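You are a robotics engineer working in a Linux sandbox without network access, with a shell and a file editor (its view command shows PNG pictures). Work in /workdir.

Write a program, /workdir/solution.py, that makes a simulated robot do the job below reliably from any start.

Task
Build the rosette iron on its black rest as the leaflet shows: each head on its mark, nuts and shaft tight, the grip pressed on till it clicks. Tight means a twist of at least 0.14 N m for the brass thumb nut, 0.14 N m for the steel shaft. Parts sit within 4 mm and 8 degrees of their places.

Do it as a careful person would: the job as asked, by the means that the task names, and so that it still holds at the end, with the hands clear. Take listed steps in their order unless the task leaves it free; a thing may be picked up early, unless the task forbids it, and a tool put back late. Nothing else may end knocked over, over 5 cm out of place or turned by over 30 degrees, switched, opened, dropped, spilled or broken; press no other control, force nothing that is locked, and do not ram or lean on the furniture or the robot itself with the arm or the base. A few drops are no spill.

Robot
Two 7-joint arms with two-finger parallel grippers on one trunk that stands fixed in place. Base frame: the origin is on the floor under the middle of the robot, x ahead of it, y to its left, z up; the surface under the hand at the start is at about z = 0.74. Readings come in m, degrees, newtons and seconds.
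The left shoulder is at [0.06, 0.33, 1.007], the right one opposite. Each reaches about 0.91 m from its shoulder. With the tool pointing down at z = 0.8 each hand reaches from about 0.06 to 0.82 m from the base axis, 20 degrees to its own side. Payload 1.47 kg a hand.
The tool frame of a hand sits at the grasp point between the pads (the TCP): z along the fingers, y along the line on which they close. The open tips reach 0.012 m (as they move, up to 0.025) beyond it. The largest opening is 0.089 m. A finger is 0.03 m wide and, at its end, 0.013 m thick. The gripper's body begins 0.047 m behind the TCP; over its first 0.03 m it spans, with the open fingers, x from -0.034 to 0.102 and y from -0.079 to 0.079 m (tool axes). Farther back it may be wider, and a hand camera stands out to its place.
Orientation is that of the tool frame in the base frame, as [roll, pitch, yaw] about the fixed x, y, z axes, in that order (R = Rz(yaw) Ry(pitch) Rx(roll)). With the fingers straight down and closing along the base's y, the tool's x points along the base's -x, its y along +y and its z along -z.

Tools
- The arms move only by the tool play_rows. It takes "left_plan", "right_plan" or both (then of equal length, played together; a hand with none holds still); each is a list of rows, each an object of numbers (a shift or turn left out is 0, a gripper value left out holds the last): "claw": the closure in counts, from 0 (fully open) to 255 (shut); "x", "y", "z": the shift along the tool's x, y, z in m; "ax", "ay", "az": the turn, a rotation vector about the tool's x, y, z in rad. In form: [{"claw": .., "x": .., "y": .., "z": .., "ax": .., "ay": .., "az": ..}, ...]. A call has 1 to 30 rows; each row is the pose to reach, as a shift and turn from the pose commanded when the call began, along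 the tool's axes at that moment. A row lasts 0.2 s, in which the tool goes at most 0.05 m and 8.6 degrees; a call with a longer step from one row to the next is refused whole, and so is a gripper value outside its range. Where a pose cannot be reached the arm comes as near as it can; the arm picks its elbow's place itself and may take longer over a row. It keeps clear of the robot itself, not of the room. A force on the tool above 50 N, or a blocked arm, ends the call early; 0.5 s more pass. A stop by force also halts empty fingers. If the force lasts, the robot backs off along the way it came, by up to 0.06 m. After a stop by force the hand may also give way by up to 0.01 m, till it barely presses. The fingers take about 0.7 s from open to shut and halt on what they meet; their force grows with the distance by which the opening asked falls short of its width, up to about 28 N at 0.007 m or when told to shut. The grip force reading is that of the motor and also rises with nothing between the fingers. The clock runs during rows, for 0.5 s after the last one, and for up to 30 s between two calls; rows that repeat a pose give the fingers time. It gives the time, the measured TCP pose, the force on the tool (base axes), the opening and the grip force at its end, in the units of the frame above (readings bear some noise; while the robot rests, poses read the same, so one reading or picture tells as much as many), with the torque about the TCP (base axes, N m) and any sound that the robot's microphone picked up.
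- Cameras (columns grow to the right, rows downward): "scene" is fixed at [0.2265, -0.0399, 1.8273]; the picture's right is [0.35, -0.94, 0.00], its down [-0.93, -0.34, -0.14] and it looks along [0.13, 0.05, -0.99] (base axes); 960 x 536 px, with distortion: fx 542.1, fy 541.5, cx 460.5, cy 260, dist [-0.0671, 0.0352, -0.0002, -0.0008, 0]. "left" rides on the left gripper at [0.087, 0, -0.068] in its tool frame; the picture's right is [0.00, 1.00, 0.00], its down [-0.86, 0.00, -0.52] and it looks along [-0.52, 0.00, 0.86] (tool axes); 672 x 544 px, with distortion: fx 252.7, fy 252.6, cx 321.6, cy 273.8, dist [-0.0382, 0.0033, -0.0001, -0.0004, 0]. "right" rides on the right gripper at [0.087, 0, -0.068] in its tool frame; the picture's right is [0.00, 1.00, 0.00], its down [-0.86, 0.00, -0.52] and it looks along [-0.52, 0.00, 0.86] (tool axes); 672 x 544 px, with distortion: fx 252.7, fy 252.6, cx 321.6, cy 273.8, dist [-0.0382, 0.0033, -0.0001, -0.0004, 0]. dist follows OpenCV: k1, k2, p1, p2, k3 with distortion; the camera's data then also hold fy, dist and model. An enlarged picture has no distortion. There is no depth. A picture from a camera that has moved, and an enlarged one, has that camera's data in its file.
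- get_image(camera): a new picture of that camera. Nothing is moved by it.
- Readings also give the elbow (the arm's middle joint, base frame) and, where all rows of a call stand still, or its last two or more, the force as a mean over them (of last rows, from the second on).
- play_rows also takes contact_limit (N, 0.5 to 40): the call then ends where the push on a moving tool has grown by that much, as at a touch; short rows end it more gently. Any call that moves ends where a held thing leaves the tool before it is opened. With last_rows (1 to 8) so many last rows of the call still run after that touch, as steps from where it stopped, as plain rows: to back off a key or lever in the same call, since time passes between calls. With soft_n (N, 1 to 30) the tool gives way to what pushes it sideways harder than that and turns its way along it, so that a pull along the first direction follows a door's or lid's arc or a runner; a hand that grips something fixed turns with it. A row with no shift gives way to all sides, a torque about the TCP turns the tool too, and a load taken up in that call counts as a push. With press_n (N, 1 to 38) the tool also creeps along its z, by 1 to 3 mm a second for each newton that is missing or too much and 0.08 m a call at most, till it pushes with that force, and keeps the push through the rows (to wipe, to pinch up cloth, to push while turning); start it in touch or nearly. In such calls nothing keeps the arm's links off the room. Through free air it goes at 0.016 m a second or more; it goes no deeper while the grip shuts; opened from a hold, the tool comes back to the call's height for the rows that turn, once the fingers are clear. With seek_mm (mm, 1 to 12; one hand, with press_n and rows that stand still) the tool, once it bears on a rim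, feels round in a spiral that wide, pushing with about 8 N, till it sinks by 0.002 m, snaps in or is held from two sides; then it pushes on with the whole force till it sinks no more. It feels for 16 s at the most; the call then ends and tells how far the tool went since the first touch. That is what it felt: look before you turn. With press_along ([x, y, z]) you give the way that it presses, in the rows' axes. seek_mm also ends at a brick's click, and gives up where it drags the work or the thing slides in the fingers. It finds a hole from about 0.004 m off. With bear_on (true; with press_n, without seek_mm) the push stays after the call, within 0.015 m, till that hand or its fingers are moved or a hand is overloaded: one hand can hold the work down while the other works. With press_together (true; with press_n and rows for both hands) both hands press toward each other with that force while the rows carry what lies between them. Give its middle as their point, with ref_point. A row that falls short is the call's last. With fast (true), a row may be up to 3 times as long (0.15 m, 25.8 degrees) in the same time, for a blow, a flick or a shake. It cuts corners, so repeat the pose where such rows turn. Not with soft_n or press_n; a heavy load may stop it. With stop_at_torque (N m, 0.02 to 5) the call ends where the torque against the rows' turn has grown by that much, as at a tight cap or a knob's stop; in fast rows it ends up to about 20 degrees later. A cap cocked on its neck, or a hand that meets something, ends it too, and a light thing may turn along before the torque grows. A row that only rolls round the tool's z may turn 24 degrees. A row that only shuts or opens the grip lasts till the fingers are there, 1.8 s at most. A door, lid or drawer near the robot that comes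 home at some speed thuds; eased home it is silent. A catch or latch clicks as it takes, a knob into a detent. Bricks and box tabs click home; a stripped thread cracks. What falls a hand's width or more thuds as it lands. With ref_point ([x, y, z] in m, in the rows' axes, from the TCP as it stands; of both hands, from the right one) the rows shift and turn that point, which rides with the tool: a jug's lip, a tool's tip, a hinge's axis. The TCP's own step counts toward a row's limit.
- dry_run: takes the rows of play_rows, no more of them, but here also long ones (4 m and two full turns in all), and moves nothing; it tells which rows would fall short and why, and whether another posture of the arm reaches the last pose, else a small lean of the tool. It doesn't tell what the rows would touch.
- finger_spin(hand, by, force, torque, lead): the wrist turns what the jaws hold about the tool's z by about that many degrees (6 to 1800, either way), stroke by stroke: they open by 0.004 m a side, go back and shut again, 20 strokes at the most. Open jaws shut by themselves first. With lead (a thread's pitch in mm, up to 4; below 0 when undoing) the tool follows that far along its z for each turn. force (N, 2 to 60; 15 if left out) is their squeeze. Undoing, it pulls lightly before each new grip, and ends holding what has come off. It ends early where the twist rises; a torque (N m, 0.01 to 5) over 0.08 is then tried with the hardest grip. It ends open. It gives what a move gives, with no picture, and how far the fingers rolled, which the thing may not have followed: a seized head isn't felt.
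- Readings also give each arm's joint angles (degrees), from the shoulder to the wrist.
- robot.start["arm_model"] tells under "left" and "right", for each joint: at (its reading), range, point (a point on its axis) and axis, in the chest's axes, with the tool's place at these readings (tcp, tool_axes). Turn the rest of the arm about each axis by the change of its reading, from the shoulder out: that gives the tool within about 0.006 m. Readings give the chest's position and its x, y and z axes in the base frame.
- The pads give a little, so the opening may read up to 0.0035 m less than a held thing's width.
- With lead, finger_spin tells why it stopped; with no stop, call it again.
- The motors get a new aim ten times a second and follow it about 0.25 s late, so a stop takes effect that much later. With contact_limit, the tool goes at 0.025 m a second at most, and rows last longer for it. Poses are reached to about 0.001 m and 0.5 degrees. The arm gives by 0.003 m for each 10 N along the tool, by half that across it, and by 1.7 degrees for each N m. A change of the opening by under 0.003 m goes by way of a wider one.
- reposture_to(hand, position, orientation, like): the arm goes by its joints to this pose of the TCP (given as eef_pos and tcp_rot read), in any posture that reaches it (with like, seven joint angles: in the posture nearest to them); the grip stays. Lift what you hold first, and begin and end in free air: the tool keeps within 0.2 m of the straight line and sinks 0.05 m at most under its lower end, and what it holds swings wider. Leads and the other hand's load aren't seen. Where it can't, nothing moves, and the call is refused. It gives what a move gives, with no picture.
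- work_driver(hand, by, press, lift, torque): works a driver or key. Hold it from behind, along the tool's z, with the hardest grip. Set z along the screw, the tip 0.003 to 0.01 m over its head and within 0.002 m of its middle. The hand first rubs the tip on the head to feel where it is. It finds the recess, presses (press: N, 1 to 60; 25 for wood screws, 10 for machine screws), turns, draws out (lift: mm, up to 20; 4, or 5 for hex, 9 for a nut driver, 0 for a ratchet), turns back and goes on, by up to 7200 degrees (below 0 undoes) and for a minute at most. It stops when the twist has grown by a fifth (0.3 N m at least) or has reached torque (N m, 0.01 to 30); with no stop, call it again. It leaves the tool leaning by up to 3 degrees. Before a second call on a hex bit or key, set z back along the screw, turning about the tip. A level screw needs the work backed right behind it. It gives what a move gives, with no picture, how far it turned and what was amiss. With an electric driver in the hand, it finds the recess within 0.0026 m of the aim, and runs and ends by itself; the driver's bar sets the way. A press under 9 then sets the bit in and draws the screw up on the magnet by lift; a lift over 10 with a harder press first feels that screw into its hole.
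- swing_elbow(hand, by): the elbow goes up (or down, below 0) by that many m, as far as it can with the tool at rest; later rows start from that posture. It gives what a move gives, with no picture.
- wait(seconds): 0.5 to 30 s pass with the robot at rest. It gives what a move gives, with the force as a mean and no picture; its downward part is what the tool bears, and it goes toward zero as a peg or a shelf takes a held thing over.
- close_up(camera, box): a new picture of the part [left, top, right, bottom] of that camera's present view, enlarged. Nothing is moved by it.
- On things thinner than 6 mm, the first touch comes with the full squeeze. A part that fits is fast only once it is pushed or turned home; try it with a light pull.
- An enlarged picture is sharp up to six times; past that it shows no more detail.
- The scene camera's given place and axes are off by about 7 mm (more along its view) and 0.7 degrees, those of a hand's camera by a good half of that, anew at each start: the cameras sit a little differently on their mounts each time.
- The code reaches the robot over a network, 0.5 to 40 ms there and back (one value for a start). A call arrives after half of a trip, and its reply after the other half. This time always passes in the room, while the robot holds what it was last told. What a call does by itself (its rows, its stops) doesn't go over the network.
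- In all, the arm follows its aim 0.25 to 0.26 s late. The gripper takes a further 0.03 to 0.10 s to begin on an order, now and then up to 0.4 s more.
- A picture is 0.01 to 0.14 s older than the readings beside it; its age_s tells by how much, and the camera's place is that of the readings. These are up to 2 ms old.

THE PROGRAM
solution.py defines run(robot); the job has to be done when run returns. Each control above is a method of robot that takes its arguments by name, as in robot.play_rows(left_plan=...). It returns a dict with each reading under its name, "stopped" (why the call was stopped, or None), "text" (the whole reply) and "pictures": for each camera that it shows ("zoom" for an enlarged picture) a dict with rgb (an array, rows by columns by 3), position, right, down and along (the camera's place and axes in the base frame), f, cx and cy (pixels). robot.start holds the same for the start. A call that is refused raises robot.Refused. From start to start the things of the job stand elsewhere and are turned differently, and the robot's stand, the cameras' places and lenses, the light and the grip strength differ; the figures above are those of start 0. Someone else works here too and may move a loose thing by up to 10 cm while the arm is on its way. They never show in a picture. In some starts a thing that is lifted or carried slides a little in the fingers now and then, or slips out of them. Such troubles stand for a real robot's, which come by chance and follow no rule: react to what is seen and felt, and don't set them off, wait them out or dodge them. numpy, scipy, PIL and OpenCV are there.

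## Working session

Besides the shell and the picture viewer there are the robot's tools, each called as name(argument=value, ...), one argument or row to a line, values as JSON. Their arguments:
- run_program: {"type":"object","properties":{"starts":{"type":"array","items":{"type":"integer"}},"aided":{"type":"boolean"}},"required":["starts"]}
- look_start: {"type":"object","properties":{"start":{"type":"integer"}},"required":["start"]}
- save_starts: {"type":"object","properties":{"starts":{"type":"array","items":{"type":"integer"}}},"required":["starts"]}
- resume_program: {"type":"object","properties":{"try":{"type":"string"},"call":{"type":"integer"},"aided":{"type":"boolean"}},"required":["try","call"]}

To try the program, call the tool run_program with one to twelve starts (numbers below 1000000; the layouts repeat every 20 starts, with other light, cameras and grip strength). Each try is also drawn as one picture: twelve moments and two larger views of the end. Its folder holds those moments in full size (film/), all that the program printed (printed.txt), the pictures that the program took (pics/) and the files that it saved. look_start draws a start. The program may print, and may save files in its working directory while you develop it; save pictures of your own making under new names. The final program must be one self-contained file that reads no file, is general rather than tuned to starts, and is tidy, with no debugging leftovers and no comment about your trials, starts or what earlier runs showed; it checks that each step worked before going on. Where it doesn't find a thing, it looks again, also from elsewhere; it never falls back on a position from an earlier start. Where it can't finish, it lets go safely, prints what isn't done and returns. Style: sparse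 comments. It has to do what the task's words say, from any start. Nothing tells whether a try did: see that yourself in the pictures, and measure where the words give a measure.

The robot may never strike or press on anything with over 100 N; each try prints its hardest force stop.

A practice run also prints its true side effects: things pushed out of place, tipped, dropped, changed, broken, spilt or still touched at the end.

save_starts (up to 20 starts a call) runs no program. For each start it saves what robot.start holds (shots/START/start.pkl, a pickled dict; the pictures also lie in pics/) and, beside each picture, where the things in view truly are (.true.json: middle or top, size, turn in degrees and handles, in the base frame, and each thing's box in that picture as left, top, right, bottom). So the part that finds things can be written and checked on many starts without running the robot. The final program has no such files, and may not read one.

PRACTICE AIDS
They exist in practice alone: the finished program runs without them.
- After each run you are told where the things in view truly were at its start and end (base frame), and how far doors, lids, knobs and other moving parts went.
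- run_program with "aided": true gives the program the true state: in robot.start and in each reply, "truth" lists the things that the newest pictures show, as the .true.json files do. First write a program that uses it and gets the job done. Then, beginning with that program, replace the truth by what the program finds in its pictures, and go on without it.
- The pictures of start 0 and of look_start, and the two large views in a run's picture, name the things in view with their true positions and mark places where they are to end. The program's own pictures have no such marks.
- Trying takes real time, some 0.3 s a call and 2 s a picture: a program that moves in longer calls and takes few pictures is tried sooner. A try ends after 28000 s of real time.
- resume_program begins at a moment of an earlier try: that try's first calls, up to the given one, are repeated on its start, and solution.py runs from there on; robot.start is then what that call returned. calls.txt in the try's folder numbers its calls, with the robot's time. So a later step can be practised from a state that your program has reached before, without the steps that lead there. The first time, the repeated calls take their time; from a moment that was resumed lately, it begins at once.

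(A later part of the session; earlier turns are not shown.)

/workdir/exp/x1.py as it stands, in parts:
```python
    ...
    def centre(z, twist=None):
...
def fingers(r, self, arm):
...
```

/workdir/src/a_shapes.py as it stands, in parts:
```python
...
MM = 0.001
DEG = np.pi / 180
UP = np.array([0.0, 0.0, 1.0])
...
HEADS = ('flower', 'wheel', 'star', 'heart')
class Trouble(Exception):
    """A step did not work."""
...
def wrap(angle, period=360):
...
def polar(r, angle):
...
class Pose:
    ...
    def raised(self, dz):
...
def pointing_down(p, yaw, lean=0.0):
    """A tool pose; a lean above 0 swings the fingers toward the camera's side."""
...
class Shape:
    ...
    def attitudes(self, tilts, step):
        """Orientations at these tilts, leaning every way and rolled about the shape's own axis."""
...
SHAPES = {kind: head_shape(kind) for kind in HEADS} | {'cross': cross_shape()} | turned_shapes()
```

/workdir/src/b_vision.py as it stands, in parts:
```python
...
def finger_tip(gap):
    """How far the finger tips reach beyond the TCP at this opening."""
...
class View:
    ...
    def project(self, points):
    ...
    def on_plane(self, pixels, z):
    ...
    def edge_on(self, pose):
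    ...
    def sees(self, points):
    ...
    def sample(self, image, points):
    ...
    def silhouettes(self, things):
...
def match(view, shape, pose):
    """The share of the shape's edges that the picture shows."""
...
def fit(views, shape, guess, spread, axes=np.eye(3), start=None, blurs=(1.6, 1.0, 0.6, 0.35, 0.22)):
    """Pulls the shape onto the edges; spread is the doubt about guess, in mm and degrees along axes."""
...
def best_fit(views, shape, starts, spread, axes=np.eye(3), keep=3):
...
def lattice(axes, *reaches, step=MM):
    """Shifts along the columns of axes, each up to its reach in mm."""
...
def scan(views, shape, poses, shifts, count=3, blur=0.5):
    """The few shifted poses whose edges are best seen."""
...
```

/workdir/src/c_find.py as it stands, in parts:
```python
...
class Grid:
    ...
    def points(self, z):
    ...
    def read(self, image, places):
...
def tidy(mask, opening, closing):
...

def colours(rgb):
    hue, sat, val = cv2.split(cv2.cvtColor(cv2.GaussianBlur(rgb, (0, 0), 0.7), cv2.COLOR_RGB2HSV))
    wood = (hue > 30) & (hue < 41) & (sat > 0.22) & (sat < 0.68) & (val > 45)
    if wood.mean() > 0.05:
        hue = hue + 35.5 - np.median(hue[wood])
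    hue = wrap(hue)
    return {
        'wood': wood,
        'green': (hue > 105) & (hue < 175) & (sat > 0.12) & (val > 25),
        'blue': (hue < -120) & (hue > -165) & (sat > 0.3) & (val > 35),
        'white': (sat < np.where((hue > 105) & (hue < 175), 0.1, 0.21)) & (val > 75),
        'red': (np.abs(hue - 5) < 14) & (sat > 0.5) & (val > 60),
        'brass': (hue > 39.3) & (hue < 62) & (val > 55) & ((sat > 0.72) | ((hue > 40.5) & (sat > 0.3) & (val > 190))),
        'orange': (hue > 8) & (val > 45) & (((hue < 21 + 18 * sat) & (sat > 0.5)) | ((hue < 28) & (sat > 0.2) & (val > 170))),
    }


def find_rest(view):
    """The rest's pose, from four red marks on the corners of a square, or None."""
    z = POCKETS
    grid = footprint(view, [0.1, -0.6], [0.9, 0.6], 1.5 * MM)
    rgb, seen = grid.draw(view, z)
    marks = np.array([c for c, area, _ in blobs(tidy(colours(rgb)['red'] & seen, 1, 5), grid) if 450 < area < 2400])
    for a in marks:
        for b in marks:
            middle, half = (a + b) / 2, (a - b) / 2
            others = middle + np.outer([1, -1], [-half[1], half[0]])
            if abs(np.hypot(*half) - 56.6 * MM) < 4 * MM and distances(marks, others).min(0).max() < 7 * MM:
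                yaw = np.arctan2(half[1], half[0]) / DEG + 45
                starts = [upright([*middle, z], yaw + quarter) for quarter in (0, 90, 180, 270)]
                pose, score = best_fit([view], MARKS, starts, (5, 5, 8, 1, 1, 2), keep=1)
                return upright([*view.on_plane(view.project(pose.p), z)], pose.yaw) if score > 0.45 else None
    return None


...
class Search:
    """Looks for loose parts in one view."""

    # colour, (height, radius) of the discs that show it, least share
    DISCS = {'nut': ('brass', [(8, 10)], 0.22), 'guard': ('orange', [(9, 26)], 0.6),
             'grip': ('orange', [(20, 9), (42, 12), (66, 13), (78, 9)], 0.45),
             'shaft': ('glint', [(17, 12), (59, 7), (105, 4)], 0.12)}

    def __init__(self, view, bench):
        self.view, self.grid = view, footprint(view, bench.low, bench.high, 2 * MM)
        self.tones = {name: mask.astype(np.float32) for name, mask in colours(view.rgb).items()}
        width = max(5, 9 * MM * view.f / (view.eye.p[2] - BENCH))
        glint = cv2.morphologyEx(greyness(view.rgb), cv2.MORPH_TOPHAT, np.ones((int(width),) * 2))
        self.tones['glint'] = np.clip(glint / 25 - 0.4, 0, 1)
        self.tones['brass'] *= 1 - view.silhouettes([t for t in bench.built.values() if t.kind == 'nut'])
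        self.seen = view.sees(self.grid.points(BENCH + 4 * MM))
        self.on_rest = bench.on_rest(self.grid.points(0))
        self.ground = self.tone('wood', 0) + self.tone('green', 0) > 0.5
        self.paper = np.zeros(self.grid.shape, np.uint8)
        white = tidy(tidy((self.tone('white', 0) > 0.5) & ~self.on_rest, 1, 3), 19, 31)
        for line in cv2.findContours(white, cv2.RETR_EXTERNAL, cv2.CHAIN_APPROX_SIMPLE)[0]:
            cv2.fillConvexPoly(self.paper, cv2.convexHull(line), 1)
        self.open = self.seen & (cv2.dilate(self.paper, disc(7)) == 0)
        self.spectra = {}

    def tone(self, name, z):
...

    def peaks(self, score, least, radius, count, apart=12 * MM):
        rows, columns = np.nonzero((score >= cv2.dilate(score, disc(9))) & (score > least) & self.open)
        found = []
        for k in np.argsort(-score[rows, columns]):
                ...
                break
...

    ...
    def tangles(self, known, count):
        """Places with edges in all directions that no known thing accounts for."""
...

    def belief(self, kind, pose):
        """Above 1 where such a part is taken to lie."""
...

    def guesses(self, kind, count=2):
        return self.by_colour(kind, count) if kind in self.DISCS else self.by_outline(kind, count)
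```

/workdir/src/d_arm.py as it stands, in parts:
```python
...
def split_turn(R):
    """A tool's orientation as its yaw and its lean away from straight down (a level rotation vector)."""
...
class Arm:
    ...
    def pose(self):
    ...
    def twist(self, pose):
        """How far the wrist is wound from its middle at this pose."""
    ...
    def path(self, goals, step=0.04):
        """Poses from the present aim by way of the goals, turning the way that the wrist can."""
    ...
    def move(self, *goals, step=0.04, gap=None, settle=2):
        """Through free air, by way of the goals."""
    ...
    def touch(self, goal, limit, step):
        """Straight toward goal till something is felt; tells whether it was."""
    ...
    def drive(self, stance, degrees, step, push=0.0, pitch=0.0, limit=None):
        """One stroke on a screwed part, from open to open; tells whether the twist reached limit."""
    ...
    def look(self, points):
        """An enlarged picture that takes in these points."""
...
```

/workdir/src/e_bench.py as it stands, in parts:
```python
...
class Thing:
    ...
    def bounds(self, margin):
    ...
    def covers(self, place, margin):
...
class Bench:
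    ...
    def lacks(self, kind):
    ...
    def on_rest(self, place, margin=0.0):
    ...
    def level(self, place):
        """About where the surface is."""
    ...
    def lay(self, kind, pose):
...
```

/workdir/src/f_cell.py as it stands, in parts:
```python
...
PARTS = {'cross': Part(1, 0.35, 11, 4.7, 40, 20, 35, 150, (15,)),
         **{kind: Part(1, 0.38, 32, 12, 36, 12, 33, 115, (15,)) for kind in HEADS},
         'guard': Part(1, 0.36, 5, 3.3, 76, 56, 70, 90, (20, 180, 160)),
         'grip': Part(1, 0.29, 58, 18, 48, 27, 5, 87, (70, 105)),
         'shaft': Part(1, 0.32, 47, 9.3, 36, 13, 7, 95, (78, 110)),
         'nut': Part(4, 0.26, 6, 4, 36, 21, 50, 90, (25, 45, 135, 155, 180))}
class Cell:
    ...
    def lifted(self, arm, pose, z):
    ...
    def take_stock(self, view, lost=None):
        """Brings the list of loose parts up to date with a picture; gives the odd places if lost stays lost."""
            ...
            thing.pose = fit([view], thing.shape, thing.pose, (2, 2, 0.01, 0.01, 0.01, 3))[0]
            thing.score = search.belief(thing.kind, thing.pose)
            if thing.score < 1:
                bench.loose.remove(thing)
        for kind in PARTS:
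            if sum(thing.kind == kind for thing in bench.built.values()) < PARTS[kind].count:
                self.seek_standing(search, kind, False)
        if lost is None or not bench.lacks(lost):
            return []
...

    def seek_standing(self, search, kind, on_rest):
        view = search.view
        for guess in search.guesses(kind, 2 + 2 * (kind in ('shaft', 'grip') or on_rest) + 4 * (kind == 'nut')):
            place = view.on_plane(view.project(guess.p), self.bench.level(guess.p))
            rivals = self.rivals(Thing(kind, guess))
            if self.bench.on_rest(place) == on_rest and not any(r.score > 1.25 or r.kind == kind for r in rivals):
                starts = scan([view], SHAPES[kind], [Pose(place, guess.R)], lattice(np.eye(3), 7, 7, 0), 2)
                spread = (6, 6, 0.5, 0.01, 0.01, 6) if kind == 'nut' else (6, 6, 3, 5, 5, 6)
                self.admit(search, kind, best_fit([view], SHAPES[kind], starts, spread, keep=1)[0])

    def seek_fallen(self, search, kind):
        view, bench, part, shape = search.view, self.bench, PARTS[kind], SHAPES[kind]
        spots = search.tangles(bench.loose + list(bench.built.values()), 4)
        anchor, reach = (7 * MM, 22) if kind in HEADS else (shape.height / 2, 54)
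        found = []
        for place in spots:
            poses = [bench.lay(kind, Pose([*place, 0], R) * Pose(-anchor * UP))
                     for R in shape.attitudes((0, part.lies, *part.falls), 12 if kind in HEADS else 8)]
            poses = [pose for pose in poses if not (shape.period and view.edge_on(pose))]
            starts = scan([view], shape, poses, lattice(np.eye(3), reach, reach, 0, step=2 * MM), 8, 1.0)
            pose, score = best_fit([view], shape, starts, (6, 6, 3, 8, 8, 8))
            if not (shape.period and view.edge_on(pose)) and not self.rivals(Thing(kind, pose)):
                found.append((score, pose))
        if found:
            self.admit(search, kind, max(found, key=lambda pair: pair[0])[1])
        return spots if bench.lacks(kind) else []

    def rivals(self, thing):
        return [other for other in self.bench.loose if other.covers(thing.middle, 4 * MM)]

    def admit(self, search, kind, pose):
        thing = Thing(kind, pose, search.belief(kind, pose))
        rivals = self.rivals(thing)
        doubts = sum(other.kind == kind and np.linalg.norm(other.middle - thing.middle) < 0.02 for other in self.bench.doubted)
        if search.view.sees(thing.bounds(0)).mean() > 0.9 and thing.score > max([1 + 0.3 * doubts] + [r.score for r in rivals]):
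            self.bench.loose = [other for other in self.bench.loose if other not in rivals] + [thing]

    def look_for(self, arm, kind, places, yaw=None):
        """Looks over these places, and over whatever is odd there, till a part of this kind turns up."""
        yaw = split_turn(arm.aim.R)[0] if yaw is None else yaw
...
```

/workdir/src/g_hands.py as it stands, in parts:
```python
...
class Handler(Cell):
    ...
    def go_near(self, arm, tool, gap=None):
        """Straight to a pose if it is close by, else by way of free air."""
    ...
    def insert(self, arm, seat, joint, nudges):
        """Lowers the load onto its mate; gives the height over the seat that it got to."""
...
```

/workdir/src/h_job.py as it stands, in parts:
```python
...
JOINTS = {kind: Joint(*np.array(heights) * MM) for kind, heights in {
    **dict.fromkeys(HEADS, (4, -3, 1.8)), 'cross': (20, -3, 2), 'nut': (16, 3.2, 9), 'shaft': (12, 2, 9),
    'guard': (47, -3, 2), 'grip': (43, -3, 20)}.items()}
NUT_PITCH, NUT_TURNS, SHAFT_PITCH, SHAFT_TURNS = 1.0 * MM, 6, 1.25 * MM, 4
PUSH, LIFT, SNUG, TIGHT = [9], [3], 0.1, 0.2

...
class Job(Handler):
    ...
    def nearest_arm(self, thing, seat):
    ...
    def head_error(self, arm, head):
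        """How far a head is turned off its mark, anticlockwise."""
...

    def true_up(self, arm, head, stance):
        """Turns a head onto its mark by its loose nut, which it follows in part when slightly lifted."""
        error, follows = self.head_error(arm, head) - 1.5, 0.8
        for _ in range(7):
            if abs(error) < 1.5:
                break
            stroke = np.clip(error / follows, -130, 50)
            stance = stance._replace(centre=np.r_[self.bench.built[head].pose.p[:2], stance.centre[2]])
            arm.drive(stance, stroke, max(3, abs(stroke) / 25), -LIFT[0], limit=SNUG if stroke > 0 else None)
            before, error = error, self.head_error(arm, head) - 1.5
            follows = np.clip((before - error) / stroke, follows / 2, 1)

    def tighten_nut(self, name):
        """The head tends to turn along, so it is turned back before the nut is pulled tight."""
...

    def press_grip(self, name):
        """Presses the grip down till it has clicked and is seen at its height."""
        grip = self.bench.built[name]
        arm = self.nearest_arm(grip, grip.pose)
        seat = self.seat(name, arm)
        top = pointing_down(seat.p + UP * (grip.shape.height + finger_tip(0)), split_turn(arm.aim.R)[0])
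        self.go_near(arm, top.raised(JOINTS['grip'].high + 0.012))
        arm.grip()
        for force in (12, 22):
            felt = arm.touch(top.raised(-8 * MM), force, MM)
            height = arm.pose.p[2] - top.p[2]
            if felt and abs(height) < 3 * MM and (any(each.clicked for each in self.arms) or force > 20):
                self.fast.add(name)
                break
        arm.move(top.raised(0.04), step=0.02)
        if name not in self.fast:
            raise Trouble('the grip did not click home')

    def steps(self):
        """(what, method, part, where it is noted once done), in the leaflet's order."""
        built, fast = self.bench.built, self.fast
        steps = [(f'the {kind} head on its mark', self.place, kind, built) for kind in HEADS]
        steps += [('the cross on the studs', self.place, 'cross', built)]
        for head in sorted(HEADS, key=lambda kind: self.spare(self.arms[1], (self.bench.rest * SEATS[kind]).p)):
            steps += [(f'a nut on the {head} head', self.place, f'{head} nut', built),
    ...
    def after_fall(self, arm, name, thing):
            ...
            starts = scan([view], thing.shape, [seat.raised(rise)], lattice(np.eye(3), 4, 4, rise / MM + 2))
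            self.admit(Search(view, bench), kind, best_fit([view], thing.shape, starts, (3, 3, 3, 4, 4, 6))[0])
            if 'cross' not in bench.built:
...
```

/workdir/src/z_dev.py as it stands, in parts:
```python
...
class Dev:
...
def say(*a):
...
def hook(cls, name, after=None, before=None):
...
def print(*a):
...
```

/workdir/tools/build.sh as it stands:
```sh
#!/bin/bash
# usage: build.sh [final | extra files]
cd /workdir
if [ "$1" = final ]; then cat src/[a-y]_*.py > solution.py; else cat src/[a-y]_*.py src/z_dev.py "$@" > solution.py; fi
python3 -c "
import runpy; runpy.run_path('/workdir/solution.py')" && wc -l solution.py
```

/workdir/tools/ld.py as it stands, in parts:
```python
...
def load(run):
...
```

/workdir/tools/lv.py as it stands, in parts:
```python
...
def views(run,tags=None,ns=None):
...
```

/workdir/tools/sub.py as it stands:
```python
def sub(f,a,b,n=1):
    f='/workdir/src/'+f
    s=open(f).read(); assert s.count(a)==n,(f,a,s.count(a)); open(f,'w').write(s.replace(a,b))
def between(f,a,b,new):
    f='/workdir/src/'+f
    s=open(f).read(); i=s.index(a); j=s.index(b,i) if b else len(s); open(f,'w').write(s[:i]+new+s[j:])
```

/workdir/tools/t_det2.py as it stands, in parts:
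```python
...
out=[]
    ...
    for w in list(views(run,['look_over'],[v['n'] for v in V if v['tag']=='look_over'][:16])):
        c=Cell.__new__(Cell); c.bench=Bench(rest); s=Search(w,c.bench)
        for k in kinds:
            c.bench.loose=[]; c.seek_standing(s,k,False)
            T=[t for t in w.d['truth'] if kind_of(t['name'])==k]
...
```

```bash
cd /workdir && python3 - <<'E'
import sys; sys.path.insert(0,'tools')
from sub import *
sub('c_find.py', "'orange': (hue > 8) & (val > 45) & (((hue < 21 + 18 * sat) & (sat > 0.5)) | ((hue < 28) & (sat > 0.2) & (val > 170))),",
 "'orange': (hue > 8) & (val > 45) & (((hue < 21 + 18 * sat) & (sat > 0.5)) | (glare & (hue < 17 + val / 17.5))),")
sub('c_find.py', "'brass': (hue > 39.3) & (hue < 62) & (val > 55) & ((sat > 0.72) | ((hue > 40.5) & (sat > 0.3) & (val > 190))),",
 "'brass': (hue > 40.5) & (hue < 62) & (val > 55) & ((sat > 0.72) | (glare & (sat > 0.3) & (val > 190))),")
sub('c_find.py', "    hue = wrap(hue)\n", "    hue, glare = wrap(hue), (sat > 0.17) & (val > 170)\n")
sub('c_find.py', "[(17, 12), (59, 7), (105, 4)], 0.12)", "[(17, 12), (59, 7), (105, 4)], 0.07)")
between('c_find.py', "        white = tidy(tidy(", "        self.open =", '''        behind = self.grid.points(0)[..., 0] > bench.rest.p[0] + 0.09
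        white = tidy(tidy((self.tone('white', 0) > 0.5) & behind, 1, 3), 19, 31)
        for line in cv2.findContours(white, cv2.RETR_EXTERNAL, cv2.CHAIN_APPROX_SIMPLE)[0]:
            if cv2.contourArea(line) * self.grid.step ** 2 > 0.06 ** 2:
                cv2.fillConvexPoly(self.paper, cv2.convexHull(line), 1)
''')
between('c_find.py', "    def belief(self, kind, pose):", "    def guesses", '''    def share(self, tone, thing):
        """How much of the thing's middle part shows this colour."""
        axis = np.linspace(0.3, 0.8, 4)[:, None, None] * thing.shape.height * UP
        spots = thing.pose.out(axis) + lattice(np.eye(3), 3, 3, 0, step=MM) * thing.shape.profile[:, 1].max() / (5 * MM)
        return self.view.sample(self.tones[tone], spots).mean()

    def belief(self, thing):
        """Above 1 where such a part is taken to lie."""
        belief = match(self.view, thing.shape, thing.pose) / PARTS[thing.kind].least
        if thing.kind == 'nut':
            brass = self.share('brass', thing)
            belief = min(max(belief, brass / 0.27), brass / 0.1, belief / 0.45, 2.0) * (self.share('orange', thing) < 0.35)
        if thing.kind in ('grip', 'guard'):
            belief = min(belief, self.share('orange', thing) / 0.3)
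        return belief * (self.share('blue', thing) < 0.3)

''')
between('f_cell.py', "    def seek_standing(self", "    def seek_fallen", '''    def seek_standing(self, search, kind, on_rest):
        view, tries = search.view, PARTS[kind].count + 1 + 2 * (kind == 'shaft' or on_rest)
        for guess in search.guesses(kind, 12):
            place = view.on_plane(view.project(guess.p), self.bench.level(guess.p))
            rivals = self.rivals(Thing(kind, guess))
            if any(rival.kind == kind for rival in rivals):
                tries -= 1
            elif tries > 0 and self.bench.on_rest(place) == on_rest and not any(rival.score > 1.25 for rival in rivals):
                tries -= 1
                starts = scan([view], SHAPES[kind], [Pose(place, guess.R)], lattice(np.eye(3), 11, 11, 0), 2)
                spread = (6, 6, 0.5, 0.01, 0.01, 6) if kind == 'nut' else (6, 6, 3, 5, 5, 6)
                self.admit(search, Thing(kind, best_fit([view], SHAPES[kind], starts, spread, keep=1)[0]))

''')
sub('f_cell.py', "thing.score = search.belief(thing.kind, thing.pose)", "thing.score = search.belief(thing)")
between('f_cell.py', "    def seek_fallen(self", "    def look_for", '''    def seek_fallen(self, search, kind):
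        view, bench, part, shape = search.view, self.bench, PARTS[kind], SHAPES[kind]
        known = bench.loose + list(bench.built.values())
        spots = search.patches('orange', known, 2) if kind in ('grip', 'guard') else search.tangles(known, 4)
        anchor, reach = (7 * MM, 22) if kind in HEADS else (shape.height / 2, 14 if kind in ('grip', 'guard') else 54)
        found = []
        for place in spots:
            poses = [bench.lay(kind, Pose([*place, 0], R) * Pose(-anchor * UP))
                     for R in shape.attitudes((0, part.lies, *part.falls), 12 if kind in HEADS else 8)]
            poses = [pose for pose in poses if not (shape.period and view.edge_on(pose))]
            starts = scan([view], shape, poses, lattice(np.eye(3), reach, reach, 0, step=2 * MM), 8, 1.0)
            thing = Thing(kind, best_fit([view], shape, starts, (6, 6, 3, 8, 8, 8))[0])
            if not (shape.period and view.edge_on(thing.pose)) and not self.rivals(thing):
                found.append(thing)
        if found:
            self.admit(search, max(found, key=search.belief))
        return spots if bench.lacks(kind) else []

    def rivals(self, thing):
        return [other for other in self.bench.loose if other.covers(thing.middle, 4 * MM)]

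    def admit(self, search, thing):
        thing.score, rivals = search.belief(thing), self.rivals(thing)
        doubts = sum(other.kind == thing.kind and other.covers(thing.middle, 0.01) for other in self.bench.doubted)
        needed = max([1 + 0.3 * doubts] + [rival.score for rival in rivals])
        if thing.score > needed and search.view.sees(thing.bounds(0)).mean() > 0.9:
            self.bench.loose = [other for other in self.bench.loose if other not in rivals] + [thing]

''')
sub('c_find.py', "    def share(self, tone, thing):", '''    def patches(self, tone, known, count):
        """Places of this colour that no known thing accounts for."""
        self.tones['patch'] = self.tones[tone] * (1 - self.view.silhouettes(known))
        share = cv2.GaussianBlur(self.tone('patch', 10 * MM), (0, 0), 7)
        return [place for place, _ in self.peaks(share, 0.25, 0.04, count, 0.035)]

    def share(self, tone, thing):''')
sub('h_job.py', "self.admit(Search(view, bench), kind, best_fit([view], thing.shape, starts, (3, 3, 3, 4, 4, 6))[0])", "self.admit(Search(view, bench), Thing(kind, best_fit([view], thing.shape, starts, (3, 3, 3, 4, 4, 6))[0]))")
sub('c_find.py', "    def guesses(self, kind, count=2):", "    def guesses(self, kind, count):")
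E
export OMP_NUM_THREADS=1 OPENBLAS_NUM_THREADS=1; (timeout 550 python3 tools/t_det2.py 0 all & timeout 550 python3 tools/t_det2.py 1 all; wait); python3 tools/t_det3.py
```

```text
cross hits 53 low [1.7, 1.72, 1.77, 1.77] median 2.04 | miss 0 | false [] 0
flower hits 51 low [1.34, 1.34, 1.35, 1.36] median 1.56 | miss 0 | false [] 0
wheel hits 42 low [1.39, 1.45, 1.49, 1.52] median 1.69 | miss 0 | false [] 0
star hits 62 low [1.15, 1.22, 1.25, 1.25] median 1.54 | miss 2 | false [] 0
heart hits 58 low [1.29, 1.32, 1.34, 1.35] median 1.62 | miss 0 | false [] 0
guard hits 43 low [1.08, 1.55, 1.59, 1.61] median 1.78 | miss 0 | false [] 0
grip hits 37 low [1.07, 1.08, 1.19, 1.21] median 1.49 | miss 3 | false [] 0
shaft hits 33 low [1.08, 1.13, 1.16, 1.2] median 1.35 | miss 2 | false [1.04] 1
nut hits 196 low [1.37, 1.53, 1.54, 1.75] median 2.0 | miss 2 | false [1.44, 1.41, 1.28, 1.27, 1.04] 5
15
```

View /workdir/v/m.png

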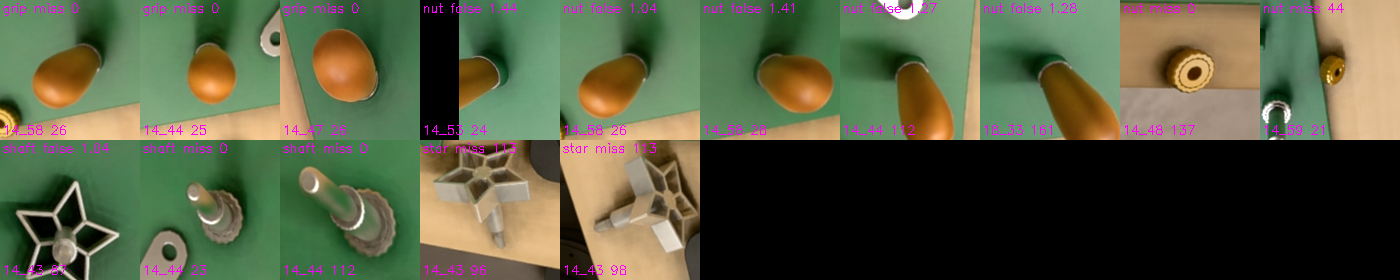

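```bash
cd /workdir && cat > /tmp/t3.py <<'E'
import sys; sys.path.insert(0,'/workdir/tools')
from ja import *
O=sum((pickle.load(open(f'/tmp/det{p}.pkl','rb')) for p in (0,1)),[]); ims=[]
for o in O:
    if o[1]=='miss' and o[0] in ('grip','nut') :
        V=pickle.load(open(f'/workdir/runs/{o[3]}/views.pkl','rb')); rest=Pose(*[v for v in V if v['rest']][-1]['rest'])
        w=next(views(o[3],['look_over'],[o[4]])); s=Search(w,Bench(rest)); k=o[0]
        x=min([t for t in w.d['truth'] if k in t['name']],key=lambda t:np.linalg.norm(w.project(np.array(t['centre']))-o[5])); P=Pose(np.array(x['centre'])-UP*SHAPES[k].height/2)
        g=s.guesses(k,6); Q=min(g,key=lambda a:np.linalg.norm(a.p-P.p),default=P)
        print(o[:5],P.p.round(3),rest.p.round(3),[round(float(np.linalg.norm(a.p[:2]-P.p[:2]))*1e3) for a in g],round(fit([w],SHAPES[k],P,(2,2,1,1,1,1))[1],2),'open',s.grid.read(s.open,P.p),[round(float(s.share(c,Thing(k,P))),2) for c in ('orange','brass','blue')])
        for r in (7,11):
            st=scan([w],SHAPES[k],[Q],lattice(np.eye(3),r,r,0),2)
            pose,sc=best_fit([w],SHAPES[k],st,(6,6,3,5,5,6),keep=1); print('   ',r,[((a.p-P.p)*1e3).round(0).tolist() for a in st],round(sc,2),round(pose.tilt))
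E
timeout 200 python3 /tmp/t3.py
```

```text
('nut', 'miss', 0, '014_start48', 137) [ 0.312 -0.053  0.74 ] [0.45  0.141 0.749] [136] 0.53 open True [0.16, 0.08, 0.0]
    7 [[22.0, 134.0, 4.0], [23.0, 137.0, 4.0]] 0.5 4
    11 [[22.0, 134.0, 4.0], [23.0, 137.0, 4.0]] 0.5 4
('grip', 'miss', 0, '014_start58', 26) [ 0.464 -0.381  0.748] [ 0.4   -0.06   0.749] [155, 140, 9] 0.47 open True [0.68, 0.16, 0.0]
    7 [[-2.0, -2.0, -4.0], [-4.0, -3.0, -4.0]] 0.47 1
    11 [[-2.0, -2.0, -4.0], [-4.0, -3.0, -4.0]] 0.47 1
('grip', 'miss', 0, '014_start44', 25) [ 0.421 -0.332  0.748] [ 0.45  -0.009  0.749] [82, 95, 4] 0.5 open True [0.91, 0.03, 0.0]
    7 [[0.0, -0.0, -4.0], [-1.0, 2.0, -4.0]] 0.48 0
    11 [[0.0, -0.0, -4.0], [-1.0, 2.0, -4.0]] 0.48 0
('grip', 'miss', 0, '014_start47', 26) [ 0.432 -0.247  0.748] [ 0.5   -0.01   0.749] [134, 142, 2] 0.45 open True [0.96, 0.0, 0.0]
    7 [[-1.0, 1.0, -4.0], [1.0, -0.0, -4.0]] 0.46 1
    11 [[-1.0, 1.0, -4.0], [1.0, -0.0, -4.0]] 0.46 1
('nut', 'miss', 44, '014_start59', 21) [ 0.582 -0.119  0.744] [0.4   0.09  0.749] [190, 116, 2] 0.16 open True [0.06, 0.64, 0.0]
    7 [[2.0, 8.0, 0.0], [2.0, 5.0, 0.0]] 0.21 4
    11 [[1.0, 11.0, 0.0], [2.0, 8.0, 0.0]] 0.23 3
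```

```bash
cd /workdir && cat > /tmp/t4.py <<'E'
import sys; sys.path.insert(0,'/workdir/tools')
from ja import *
w=next(views('014_start48',['look_over'],[137])); P=Pose([0.312,-0.053,0.74])
hue, sat, val = cv2.split(cv2.cvtColor(cv2.GaussianBlur(w.rgb, (0, 0), 0.7), cv2.COLOR_RGB2HSV)); wood = (hue > 30) & (hue < 41) & (sat > 0.22) & (sat < 0.68) & (val > 45)
pts=P.out(np.c_[polar(0.006,np.arange(0,360,60)*DEG),np.full(6,0.012)])[None]
print(np.median(hue[wood]),np.median(sat[wood]),np.median(val[wood]),w.gain,w.sample(np.dstack([hue,sat,val]),pts)[0].astype(float).round(2).tolist())
E
python3 /tmp/t4.py
```

```text
35.96804 0.4539187 132.14798 [1.    1.056 1.087] [[39.55, 0.4, 229.81], [39.87, 0.44, 228.47], [38.94, 0.49, 229.71], [40.25, 0.51, 226.63], [40.83, 0.51, 208.22], [40.39, 0.42, 210.53]]
```

```bash
cd /workdir && python3 - <<'E'
import sys; sys.path.insert(0,'tools')
from sub import *
between('c_find.py', "def colours(rgb):", "def find_rest", '''def colours(rgb):
    hue, sat, val = cv2.split(cv2.cvtColor(cv2.GaussianBlur(rgb, (0, 0), 0.7), cv2.COLOR_RGB2HSV))
    wood = (hue > 30) & (hue < 41) & (sat > 0.22) & (sat < 0.68) & (val > 45)
    usual = (np.median(hue[wood]), np.median(val[wood])) if wood.mean() > 0.05 else (35.5, 190)
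    hue = wrap(hue + 35.5 - usual[0])
    gleam = (sat > 0.3) & (val > 190) & (hue > np.where(val > 1.35 * usual[1], 38.3, 40.5))
    glare = (sat > 0.17) & (val > 170) & (hue < 17 + val / 17.5)
    return {
        'wood': wood,
        'green': (hue > 105) & (hue < 175) & (sat > 0.12) & (val > 25),
        'blue': (hue < -120) & (hue > -165) & (sat > 0.3) & (val > 35),
        'white': (sat < np.where((hue > 105) & (hue < 175), 0.1, 0.21)) & (val > 75),
        'red': (np.abs(hue - 5) < 14) & (sat > 0.5) & (val > 60),
        'brass': (hue < 62) & (((hue > 40.5) & (sat > 0.72) & (val > 55)) | gleam),
        'orange': (hue > 8) & (((hue < 21 + 18 * sat) & (sat > 0.5) & (val > 45)) | glare),
    }


''')
sub('f_cell.py', "PARTS[kind].count + 1 + 2 * (kind == 'shaft' or on_rest)", "PARTS[kind].count + 1 + 2 * (kind in Search.DISCS or on_rest)\n        reach = {'nut': 4, 'shaft': 11}.get(kind, 7)")
sub('f_cell.py', "lattice(np.eye(3), 11, 11, 0), 2)", "lattice(np.eye(3), reach, reach, 0), 2)")
sub('f_cell.py', """        for kind in PARTS:
            if sum(""", """        for kind in PARTS:
            if kind == 'nut':
                search.hide('brass', [t for t in bench.loose if t.kind == 'grip'] + list(bench.built.values()))
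            if sum(""")
sub('c_find.py', "        self.tones['brass'] *= 1 - view.silhouettes([t for t in bench.built.values() if t.kind == 'nut'])\n", "")
sub('c_find.py', "    def peaks(self, score", """    def hide(self, tone, things):
        self.tones[tone] *= 1 - self.view.silhouettes([thing for thing in things if not thing.shape.period])

    def peaks(self, score""")
sub('c_find.py', """        self.tones['patch'] = self.tones[tone] * (1 - self.view.silhouettes(known))
        share = cv2.GaussianBlur(self.tone('patch', 10 * MM), (0, 0), 7)""", """        self.hide(tone, known)
        share = cv2.GaussianBlur(self.tone(tone, 10 * MM), (0, 0), 7)""")
s=open('tools/t_det2.py').read()
s=s.replace("s=Search(w,c.bench)\n","c.take_stock(w); L=c.bench.loose\n").replace("c.bench.loose=[]; c.seek_standing(s,k,False)","c.bench.loose=[t for t in L if t.kind==k]")
open('tools/t_det2.py','w').write(s)
E
export OMP_NUM_THREADS=1 OPENBLAS_NUM_THREADS=1; (timeout 550 python3 tools/t_det2.py 0 all & timeout 550 python3 tools/t_det2.py 1 all; wait); python3 tools/t_det3.py
```

```text
cross hits 53 low [1.7, 1.72, 1.77, 1.77] median 2.04 | miss 0 | false [] 0
flower hits 51 low [1.34, 1.34, 1.35, 1.36] median 1.56 | miss 0 | false [] 0
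wheel hits 42 low [1.39, 1.45, 1.49, 1.52] median 1.69 | miss 0 | false [] 0
star hits 62 low [1.15, 1.22, 1.25, 1.25] median 1.54 | miss 2 | false [] 0
heart hits 58 low [1.29, 1.32, 1.34, 1.35] median 1.62 | miss 0 | false [] 0
guard hits 43 low [1.08, 1.55, 1.59, 1.61] median 1.78 | miss 0 | false [] 0
grip hits 41 low [1.07, 1.08, 1.19, 1.21] median 1.51 | miss 0 | false [] 0
shaft hits 35 low [1.08, 1.13, 1.16, 1.2] median 1.35 | miss 0 | false [] 0
nut hits 199 low [1.37, 1.53, 1.56, 1.61] median 2.0 | miss 0 | false [1.44, 1.27] 2
4
```

View /workdir/v/m.png

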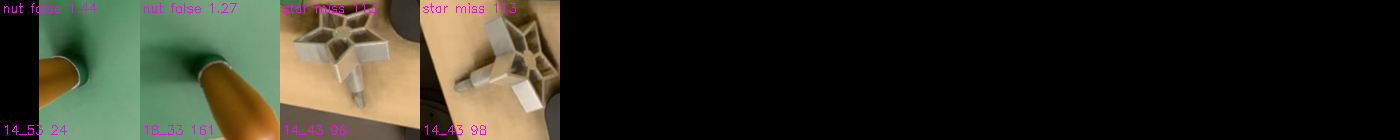

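```bash
cd /workdir && python3 - <<'E'
import sys; sys.path.insert(0,'tools')
from sub import *
sub('h_job.py', "PUSH, LIFT, SNUG, TIGHT = [9], [3], 0.1, 0.2", "PUSH, LIFT, SNUG, TIGHT = 14, 3, 0.1, 0.2")
s=open('src/h_job.py').read().replace('PUSH[0]','PUSH').replace('LIFT[0]','LIFT'); open('src/h_job.py','w').write(s)
between('h_job.py', "    def true_up(self", "    def tighten_nut", '''    def true_up(self, arm, head, stance):
        """Turns a head onto its mark by its loose nut, which it follows when slightly lifted."""
        error, follows = self.head_error(arm, head) - 0.8, 1.0
        for _ in range(6):
            if abs(error) < 1.5:
                break
            stroke = np.clip(error / follows, -130, 50)
            stance = stance._replace(centre=np.r_[self.bench.built[head].pose.p[:2], stance.centre[2]])
            arm.drive(stance, stroke, max(3, abs(stroke) / 25), -LIFT, 0, SNUG if stroke > 0 else None)
            before, error = error, self.head_error(arm, head) - 0.8
            follows = np.clip((before - error) / stroke, follows / 2, 1)

''')
between('h_job.py', "    def press_grip(self", "    def steps(self)", '''    def press_grip(self, name):
        """Presses on the grip's top, unless it has already clicked home in the fingers."""
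        grip = self.bench.built[name]
        if self.clicked() and grip.pose.p[2] < self.seat(name, self.arms[0]).p[2] + 3 * MM:
            self.fast.add(name)
            return
        arm = self.nearest_arm(grip, grip.pose)
        seat = self.seat(name, arm)
        top = pointing_down(seat.p + UP * (grip.shape.height + finger_tip(0)), split_turn(arm.aim.R)[0])
        self.go_near(arm, top.raised(JOINTS['grip'].high + 0.012))
        arm.grip()
        for force in (6, 12, 20):
            felt = arm.touch(top.raised(-0.018), force, MM)
            if felt and abs(arm.pose.p[2] - top.p[2]) < 3 * MM and (self.clicked() or force == 20):
                self.fast.add(name)
                break
        arm.move(top.raised(0.04), step=0.02)
        if name not in self.fast:
            raise Trouble('the grip did not click home')

    def clicked(self):
        return any(arm.clicked for arm in self.arms)

''')
E
cat > exp/curve.py <<'E'

# experiment: twist against angle for the shaft
def _yaw(arm, stance):
    arm.look(stance.centre + lattice(np.eye(3), 30, 30, 0, step=0.03))
    return [(t['name'][-5:], t['yaw']) for t in Dev.truth if 'shaft' in t['name'] or 'cross' in t['name']]
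def _curve(r, s, arm, stance, *a):
    if 'shaft' in s.bench.built:
        say('  CURVE down', _yaw(arm, stance))
        arm.drive(stance, -40, 4, 5)
        say('  CURVE back', _yaw(arm, stance))
        for limit in (0.05, 0.05, 0.07, 0.09, 0.11, 0.13, 0.15):
            t0 = arm.twist(arm.aim)
            for _ in range(1 if limit > 0.05 else 2):
                r = arm.drive(stance, 26, 1, 0, 0, limit)
                if r: break
            say('  CURVE stem', limit, r, round(t0 - arm.twist(arm.aim), 1), _yaw(arm, stance))
hook(Job, 'run_down', _curve)
_pt = Job.pull_tight
def _pull(s, arm, stance, stroke, push):
    if 'shaft' in s.bench.built:
        for limit in (0.14, 0.17, 0.2, 0.2, 0.23, 0.26):
            r = arm.drive(stance, 39, 1.5, 0, 0, limit)
            say('  CURVE foot', limit, r, _yaw(arm, stance))
    else: _pt(s, arm, stance, stroke, push)
Job.pull_tight = _pull
E
tools/build.sh exp/curve.py
```

```text
1966 solution.py
```

run_program(
  starts=[46,25,47,48],
  aided=true,
)

```text
start 46: the program ran to its end; ended at 1072 s after 525 calls; force stops 0; side effects: none; picture: runs/019_start46/film.png
truly, at the start (base frame, m): star head middle [0.476, 0.279, 0.778], turned -155.0 degrees; heart head middle [0.364, 0.297, 0.778], turned 35.0 degrees; wheel head middle [0.277, 0.281, 0.777], turned 67.0 degrees; flower head middle [0.535, 0.05, 0.773], turned -144.0 degrees; steel cross middle [0.382, -0.196, 0.763], turned 154.0 degrees; copper splash guard middle [0.586, -0.347, 0.749], turned 11.0 degrees; brass thumb nut middle [0.527, -0.426, 0.746], turned 77.0 degrees; brass thumb nut middle [0.582, -0.071, 0.746], turned -124.0 degrees; brass thumb nut middle [0.431, -0.418, 0.746], turned -16.0 degrees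; brass thumb nut middle [0.347, -0.408, 0.746], turned 81.0 degrees; steel shaft middle [0.52, -0.219, 0.799], turned -86.0 degrees; wooden grip middle [0.431, 0.143, 0.787], turned -42.0 degrees; black iron rest middle [0.4, -0.01, 0.746], turned -90.0 degrees; green drying board middle [0.421, -0.238, 0.759], turned -86.0 degrees; iron leaflet middle [0.733, -0.037, 0.873], turned -90.0 degrees; green silicone mat middle [0.389, 0.233, 0.742], turned -85.0 degrees
truly, at the end (base frame, m): star head middle [0.362, 0.027, 0.782], turned -167.0 degrees; heart head middle [0.355, -0.051, 0.782], turned -90.0 degrees; wheel head middle [0.44, -0.051, 0.782], turned 47.0 degrees; flower head middle [0.441, 0.029, 0.782], turned -151.0 degrees; steel cross middle [0.401, -0.011, 0.81], turned 179.0 degrees; copper splash guard middle [0.401, -0.012, 0.866], turned 73.0 degrees; brass thumb nut middle [0.36, -0.051, 0.805], turned 99.0 degrees; brass thumb nut middle [0.361, 0.029, 0.805], turned -157.0 degrees; brass thumb nut middle [0.441, 0.029, 0.805], turned 12.0 degrees; brass thumb nut middle [0.44, -0.051, 0.805], turned 108.0 degrees; steel shaft middle [0.401, -0.011, 0.864], turned -56.0 degrees; wooden grip middle [0.401, -0.011, 0.914], turned -60.0 degrees; yellow mould pin middle [0.496, -0.505, 0.78], turned -90.0 degrees; short mould wall middle [0.422, -0.525, 0.779], turned -90.0 degrees; yellow mould pin middle [0.496, -0.555, 0.78], turned -90.0 degrees; yellow mould pin middle [0.496, -0.605, 0.78], turned -90.0 degrees
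[525] The iron is built.
[525] t 1072.0 calls 525 cpu 127

start 25: the program ran to its end; ended at 1058 s after 552 calls; force stops 0; side effects: none; picture: runs/019_start25/film.png
truly, at the start (base frame, m): star head middle [0.547, 0.169, 0.773], turned -99.0 degrees; heart head middle [0.455, 0.345, 0.778], turned 71.0 degrees; wheel head middle [0.579, 0.404, 0.773], turned -1.0 degrees; flower head middle [0.363, 0.539, 0.773], turned -103.0 degrees; steel cross middle [0.573, 0.057, 0.759], turned -169.0 degrees; copper splash guard middle [0.439, -0.112, 0.753], turned 48.0 degrees; brass thumb nut middle [0.631, -0.275, 0.746], turned 37.0 degrees; brass thumb nut middle [0.576, -0.189, 0.754], turned -19.0 degrees; brass thumb nut middle [0.638, -0.112, 0.746], turned 28.0 degrees; brass thumb nut middle [0.361, -0.052, 0.754], turned -86.0 degrees; steel shaft middle [0.552, -0.103, 0.799], turned -91.0 degrees; wooden grip middle [0.266, 0.006, 0.782], turned 81.0 degrees; green drying board middle [0.452, -0.114, 0.759], turned -91.0 degrees; green silicone mat middle [0.404, 0.353, 0.742], turned -85.0 degrees; black iron rest middle [0.4, 0.14, 0.746], turned -90.0 degrees; yellow mould pin middle [0.496, -0.355, 0.78], turned -90.0 degrees
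truly, at the end (base frame, m): star head middle [0.364, 0.181, 0.782], turned -91.0 degrees; heart head middle [0.355, 0.101, 0.782], turned -91.0 degrees; wheel head middle [0.44, 0.1, 0.782], turned 1.0 degrees; flower head middle [0.441, 0.18, 0.782], turned -150.0 degrees; steel cross middle [0.401, 0.14, 0.81], turned 179.0 degrees; copper splash guard middle [0.401, 0.14, 0.866], turned 77.0 degrees; brass thumb nut middle [0.36, 0.101, 0.805], turned 74.0 degrees; brass thumb nut middle [0.44, 0.1, 0.805], turned 20.0 degrees; brass thumb nut middle [0.441, 0.18, 0.805], turned 49.0 degrees; brass thumb nut middle [0.361, 0.181, 0.805], turned -74.0 degrees; steel shaft middle [0.401, 0.14, 0.864], turned -62.0 degrees; wooden grip middle [0.401, 0.14, 0.914], turned 89.0 degrees; yellow mould pin middle [0.496, -0.355, 0.78], turned -90.0 degrees; short mould wall middle [0.422, -0.375, 0.779], turned -90.0 degrees; yellow mould pin middle [0.496, -0.405, 0.78], turned -90.0 degrees; yellow mould pin middle [0.496, -0.455, 0.78], turned -90.0 degrees
[62] the flower head on its mark: the flower is not where it was
[537] the grip on the shaft: the grip does not sit in its place
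[552] The iron is built.
[552] t 1057.6 calls 552 cpu 108

start 47: the program ran to its end; ended at 1001 s after 519 calls; force stops 0; side effects: none; picture: runs/019_start47/film.png
truly, at the start (base frame, m): star head middle [0.533, 0.386, 0.773], turned -126.0 degrees; heart head middle [0.674, 0.231, 0.773], turned -21.0 degrees; wheel head middle [0.385, 0.242, 0.776], turned 90.0 degrees; flower head middle [0.644, -0.016, 0.773], turned -49.0 degrees; steel cross middle [0.532, -0.187, 0.763], turned 25.0 degrees; copper splash guard middle [0.549, -0.344, 0.753], turned -73.0 degrees; brass thumb nut middle [0.372, -0.147, 0.746], turned 174.0 degrees; brass thumb nut middle [0.653, -0.288, 0.754], turned -65.0 degrees; brass thumb nut middle [0.474, -0.397, 0.746], turned 173.0 degrees; brass thumb nut middle [0.383, -0.094, 0.746], turned 137.0 degrees; steel shaft middle [0.635, -0.243, 0.799], turned -90.0 degrees; wooden grip middle [0.432, -0.247, 0.79], turned -137.0 degrees; green silicone mat middle [0.503, 0.206, 0.742], turned -92.0 degrees; green drying board middle [0.535, -0.255, 0.759], turned -90.0 degrees; black iron rest middle [0.5, -0.01, 0.746], turned -90.0 degrees; yellow mould pin middle [0.596, -0.505, 0.78], turned -90.0 degrees
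truly, at the end (base frame, m): star head middle [0.461, 0.027, 0.782], turned -162.0 degrees; heart head middle [0.456, -0.049, 0.782], turned -91.0 degrees; wheel head middle [0.54, -0.049, 0.782], turned 88.0 degrees; flower head middle [0.54, 0.029, 0.782], turned -28.0 degrees; steel cross middle [0.5, -0.01, 0.81], turned 0.0 degrees; copper splash guard middle [0.5, -0.011, 0.866], turned -29.0 degrees; brass thumb nut middle [0.54, 0.029, 0.805], turned -176.0 degrees; brass thumb nut middle [0.54, -0.049, 0.805], turned -39.0 degrees; brass thumb nut middle [0.461, -0.049, 0.805], turned -166.0 degrees; brass thumb nut middle [0.46, 0.03, 0.805], turned 115.0 degrees; steel shaft middle [0.5, -0.01, 0.864], turned -60.0 degrees; wooden grip middle [0.5, -0.01, 0.914], turned -107.0 degrees; long mould wall middle [0.42, -0.58, 0.779], turned -90.0 degrees; short mould wall middle [0.522, -0.525, 0.779], turned -90.0 degrees; long mould wall middle [0.47, -0.58, 0.779], turned -90.0 degrees; yellow mould pin middle [0.596, -0.505, 0.78], turned -90.0 degrees
[159] a nut on the flower head: the fingers met something beside the nut
[519] The iron is built.
[519] t 1001.3 calls 519 cpu 91

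start 48: the program ran to its end; ended at 1036 s after 510 calls; force stops 0; side effects: none; picture: runs/019_start48/film.png
truly, at the start (base frame, m): star head middle [0.603, 0.116, 0.773], turned -91.0 degrees; heart head middle [0.554, 0.3, 0.778], turned 62.0 degrees; wheel head middle [0.438, 0.545, 0.773], turned -78.0 degrees; flower head middle [0.381, 0.337, 0.778], turned 123.0 degrees; steel cross middle [0.499, -0.054, 0.763], turned 85.0 degrees; copper splash guard middle [0.485, -0.24, 0.75], turned -128.0 degrees; brass thumb nut middle [0.636, -0.069, 0.746], turned 101.0 degrees; brass thumb nut middle [0.312, -0.053, 0.746], turned -177.0 degrees; brass thumb nut middle [0.333, 0.081, 0.746], turned 177.0 degrees; brass thumb nut middle [0.421, -0.226, 0.75], turned 109.0 degrees; steel shaft middle [0.585, -0.093, 0.799], turned -90.0 degrees; wooden grip middle [0.454, 0.252, 0.782], turned 59.0 degrees; yellow mould pin middle [0.546, -0.355, 0.78], turned -90.0 degrees; green drying board middle [0.485, -0.105, 0.759], turned -90.0 degrees; short mould wall middle [0.472, -0.375, 0.779], turned -90.0 degrees; yellow mould pin middle [0.546, -0.405, 0.78], turned -90.0 degrees
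truly, at the end (base frame, m): star head middle [0.414, 0.181, 0.782], turned -91.0 degrees; heart head middle [0.405, 0.102, 0.782], turned -91.0 degrees; wheel head middle [0.49, 0.1, 0.782], turned -135.0 degrees; flower head middle [0.49, 0.179, 0.782], turned 148.0 degrees; steel cross middle [0.451, 0.14, 0.81], turned 89.0 degrees; copper splash guard middle [0.451, 0.14, 0.866], turned -97.0 degrees; brass thumb nut middle [0.49, 0.1, 0.805], turned 119.0 degrees; brass thumb nut middle [0.412, 0.181, 0.805], turned -162.0 degrees; brass thumb nut middle [0.49, 0.179, 0.805], turned -176.0 degrees; brass thumb nut middle [0.41, 0.102, 0.805], turned 74.0 degrees; steel shaft middle [0.451, 0.14, 0.864], turned -61.0 degrees; wooden grip middle [0.451, 0.14, 0.914], turned 44.0 degrees; short mould wall middle [0.472, -0.375, 0.779], turned -90.0 degrees; yellow mould pin middle [0.546, -0.355, 0.78], turned -90.0 degrees; long mould wall middle [0.42, -0.43, 0.779], turned -90.0 degrees; yellow mould pin middle [0.546, -0.405, 0.78], turned -90.0 degrees
[510] The iron is built.
[510] t 1036.0 calls 510 cpu 99
```

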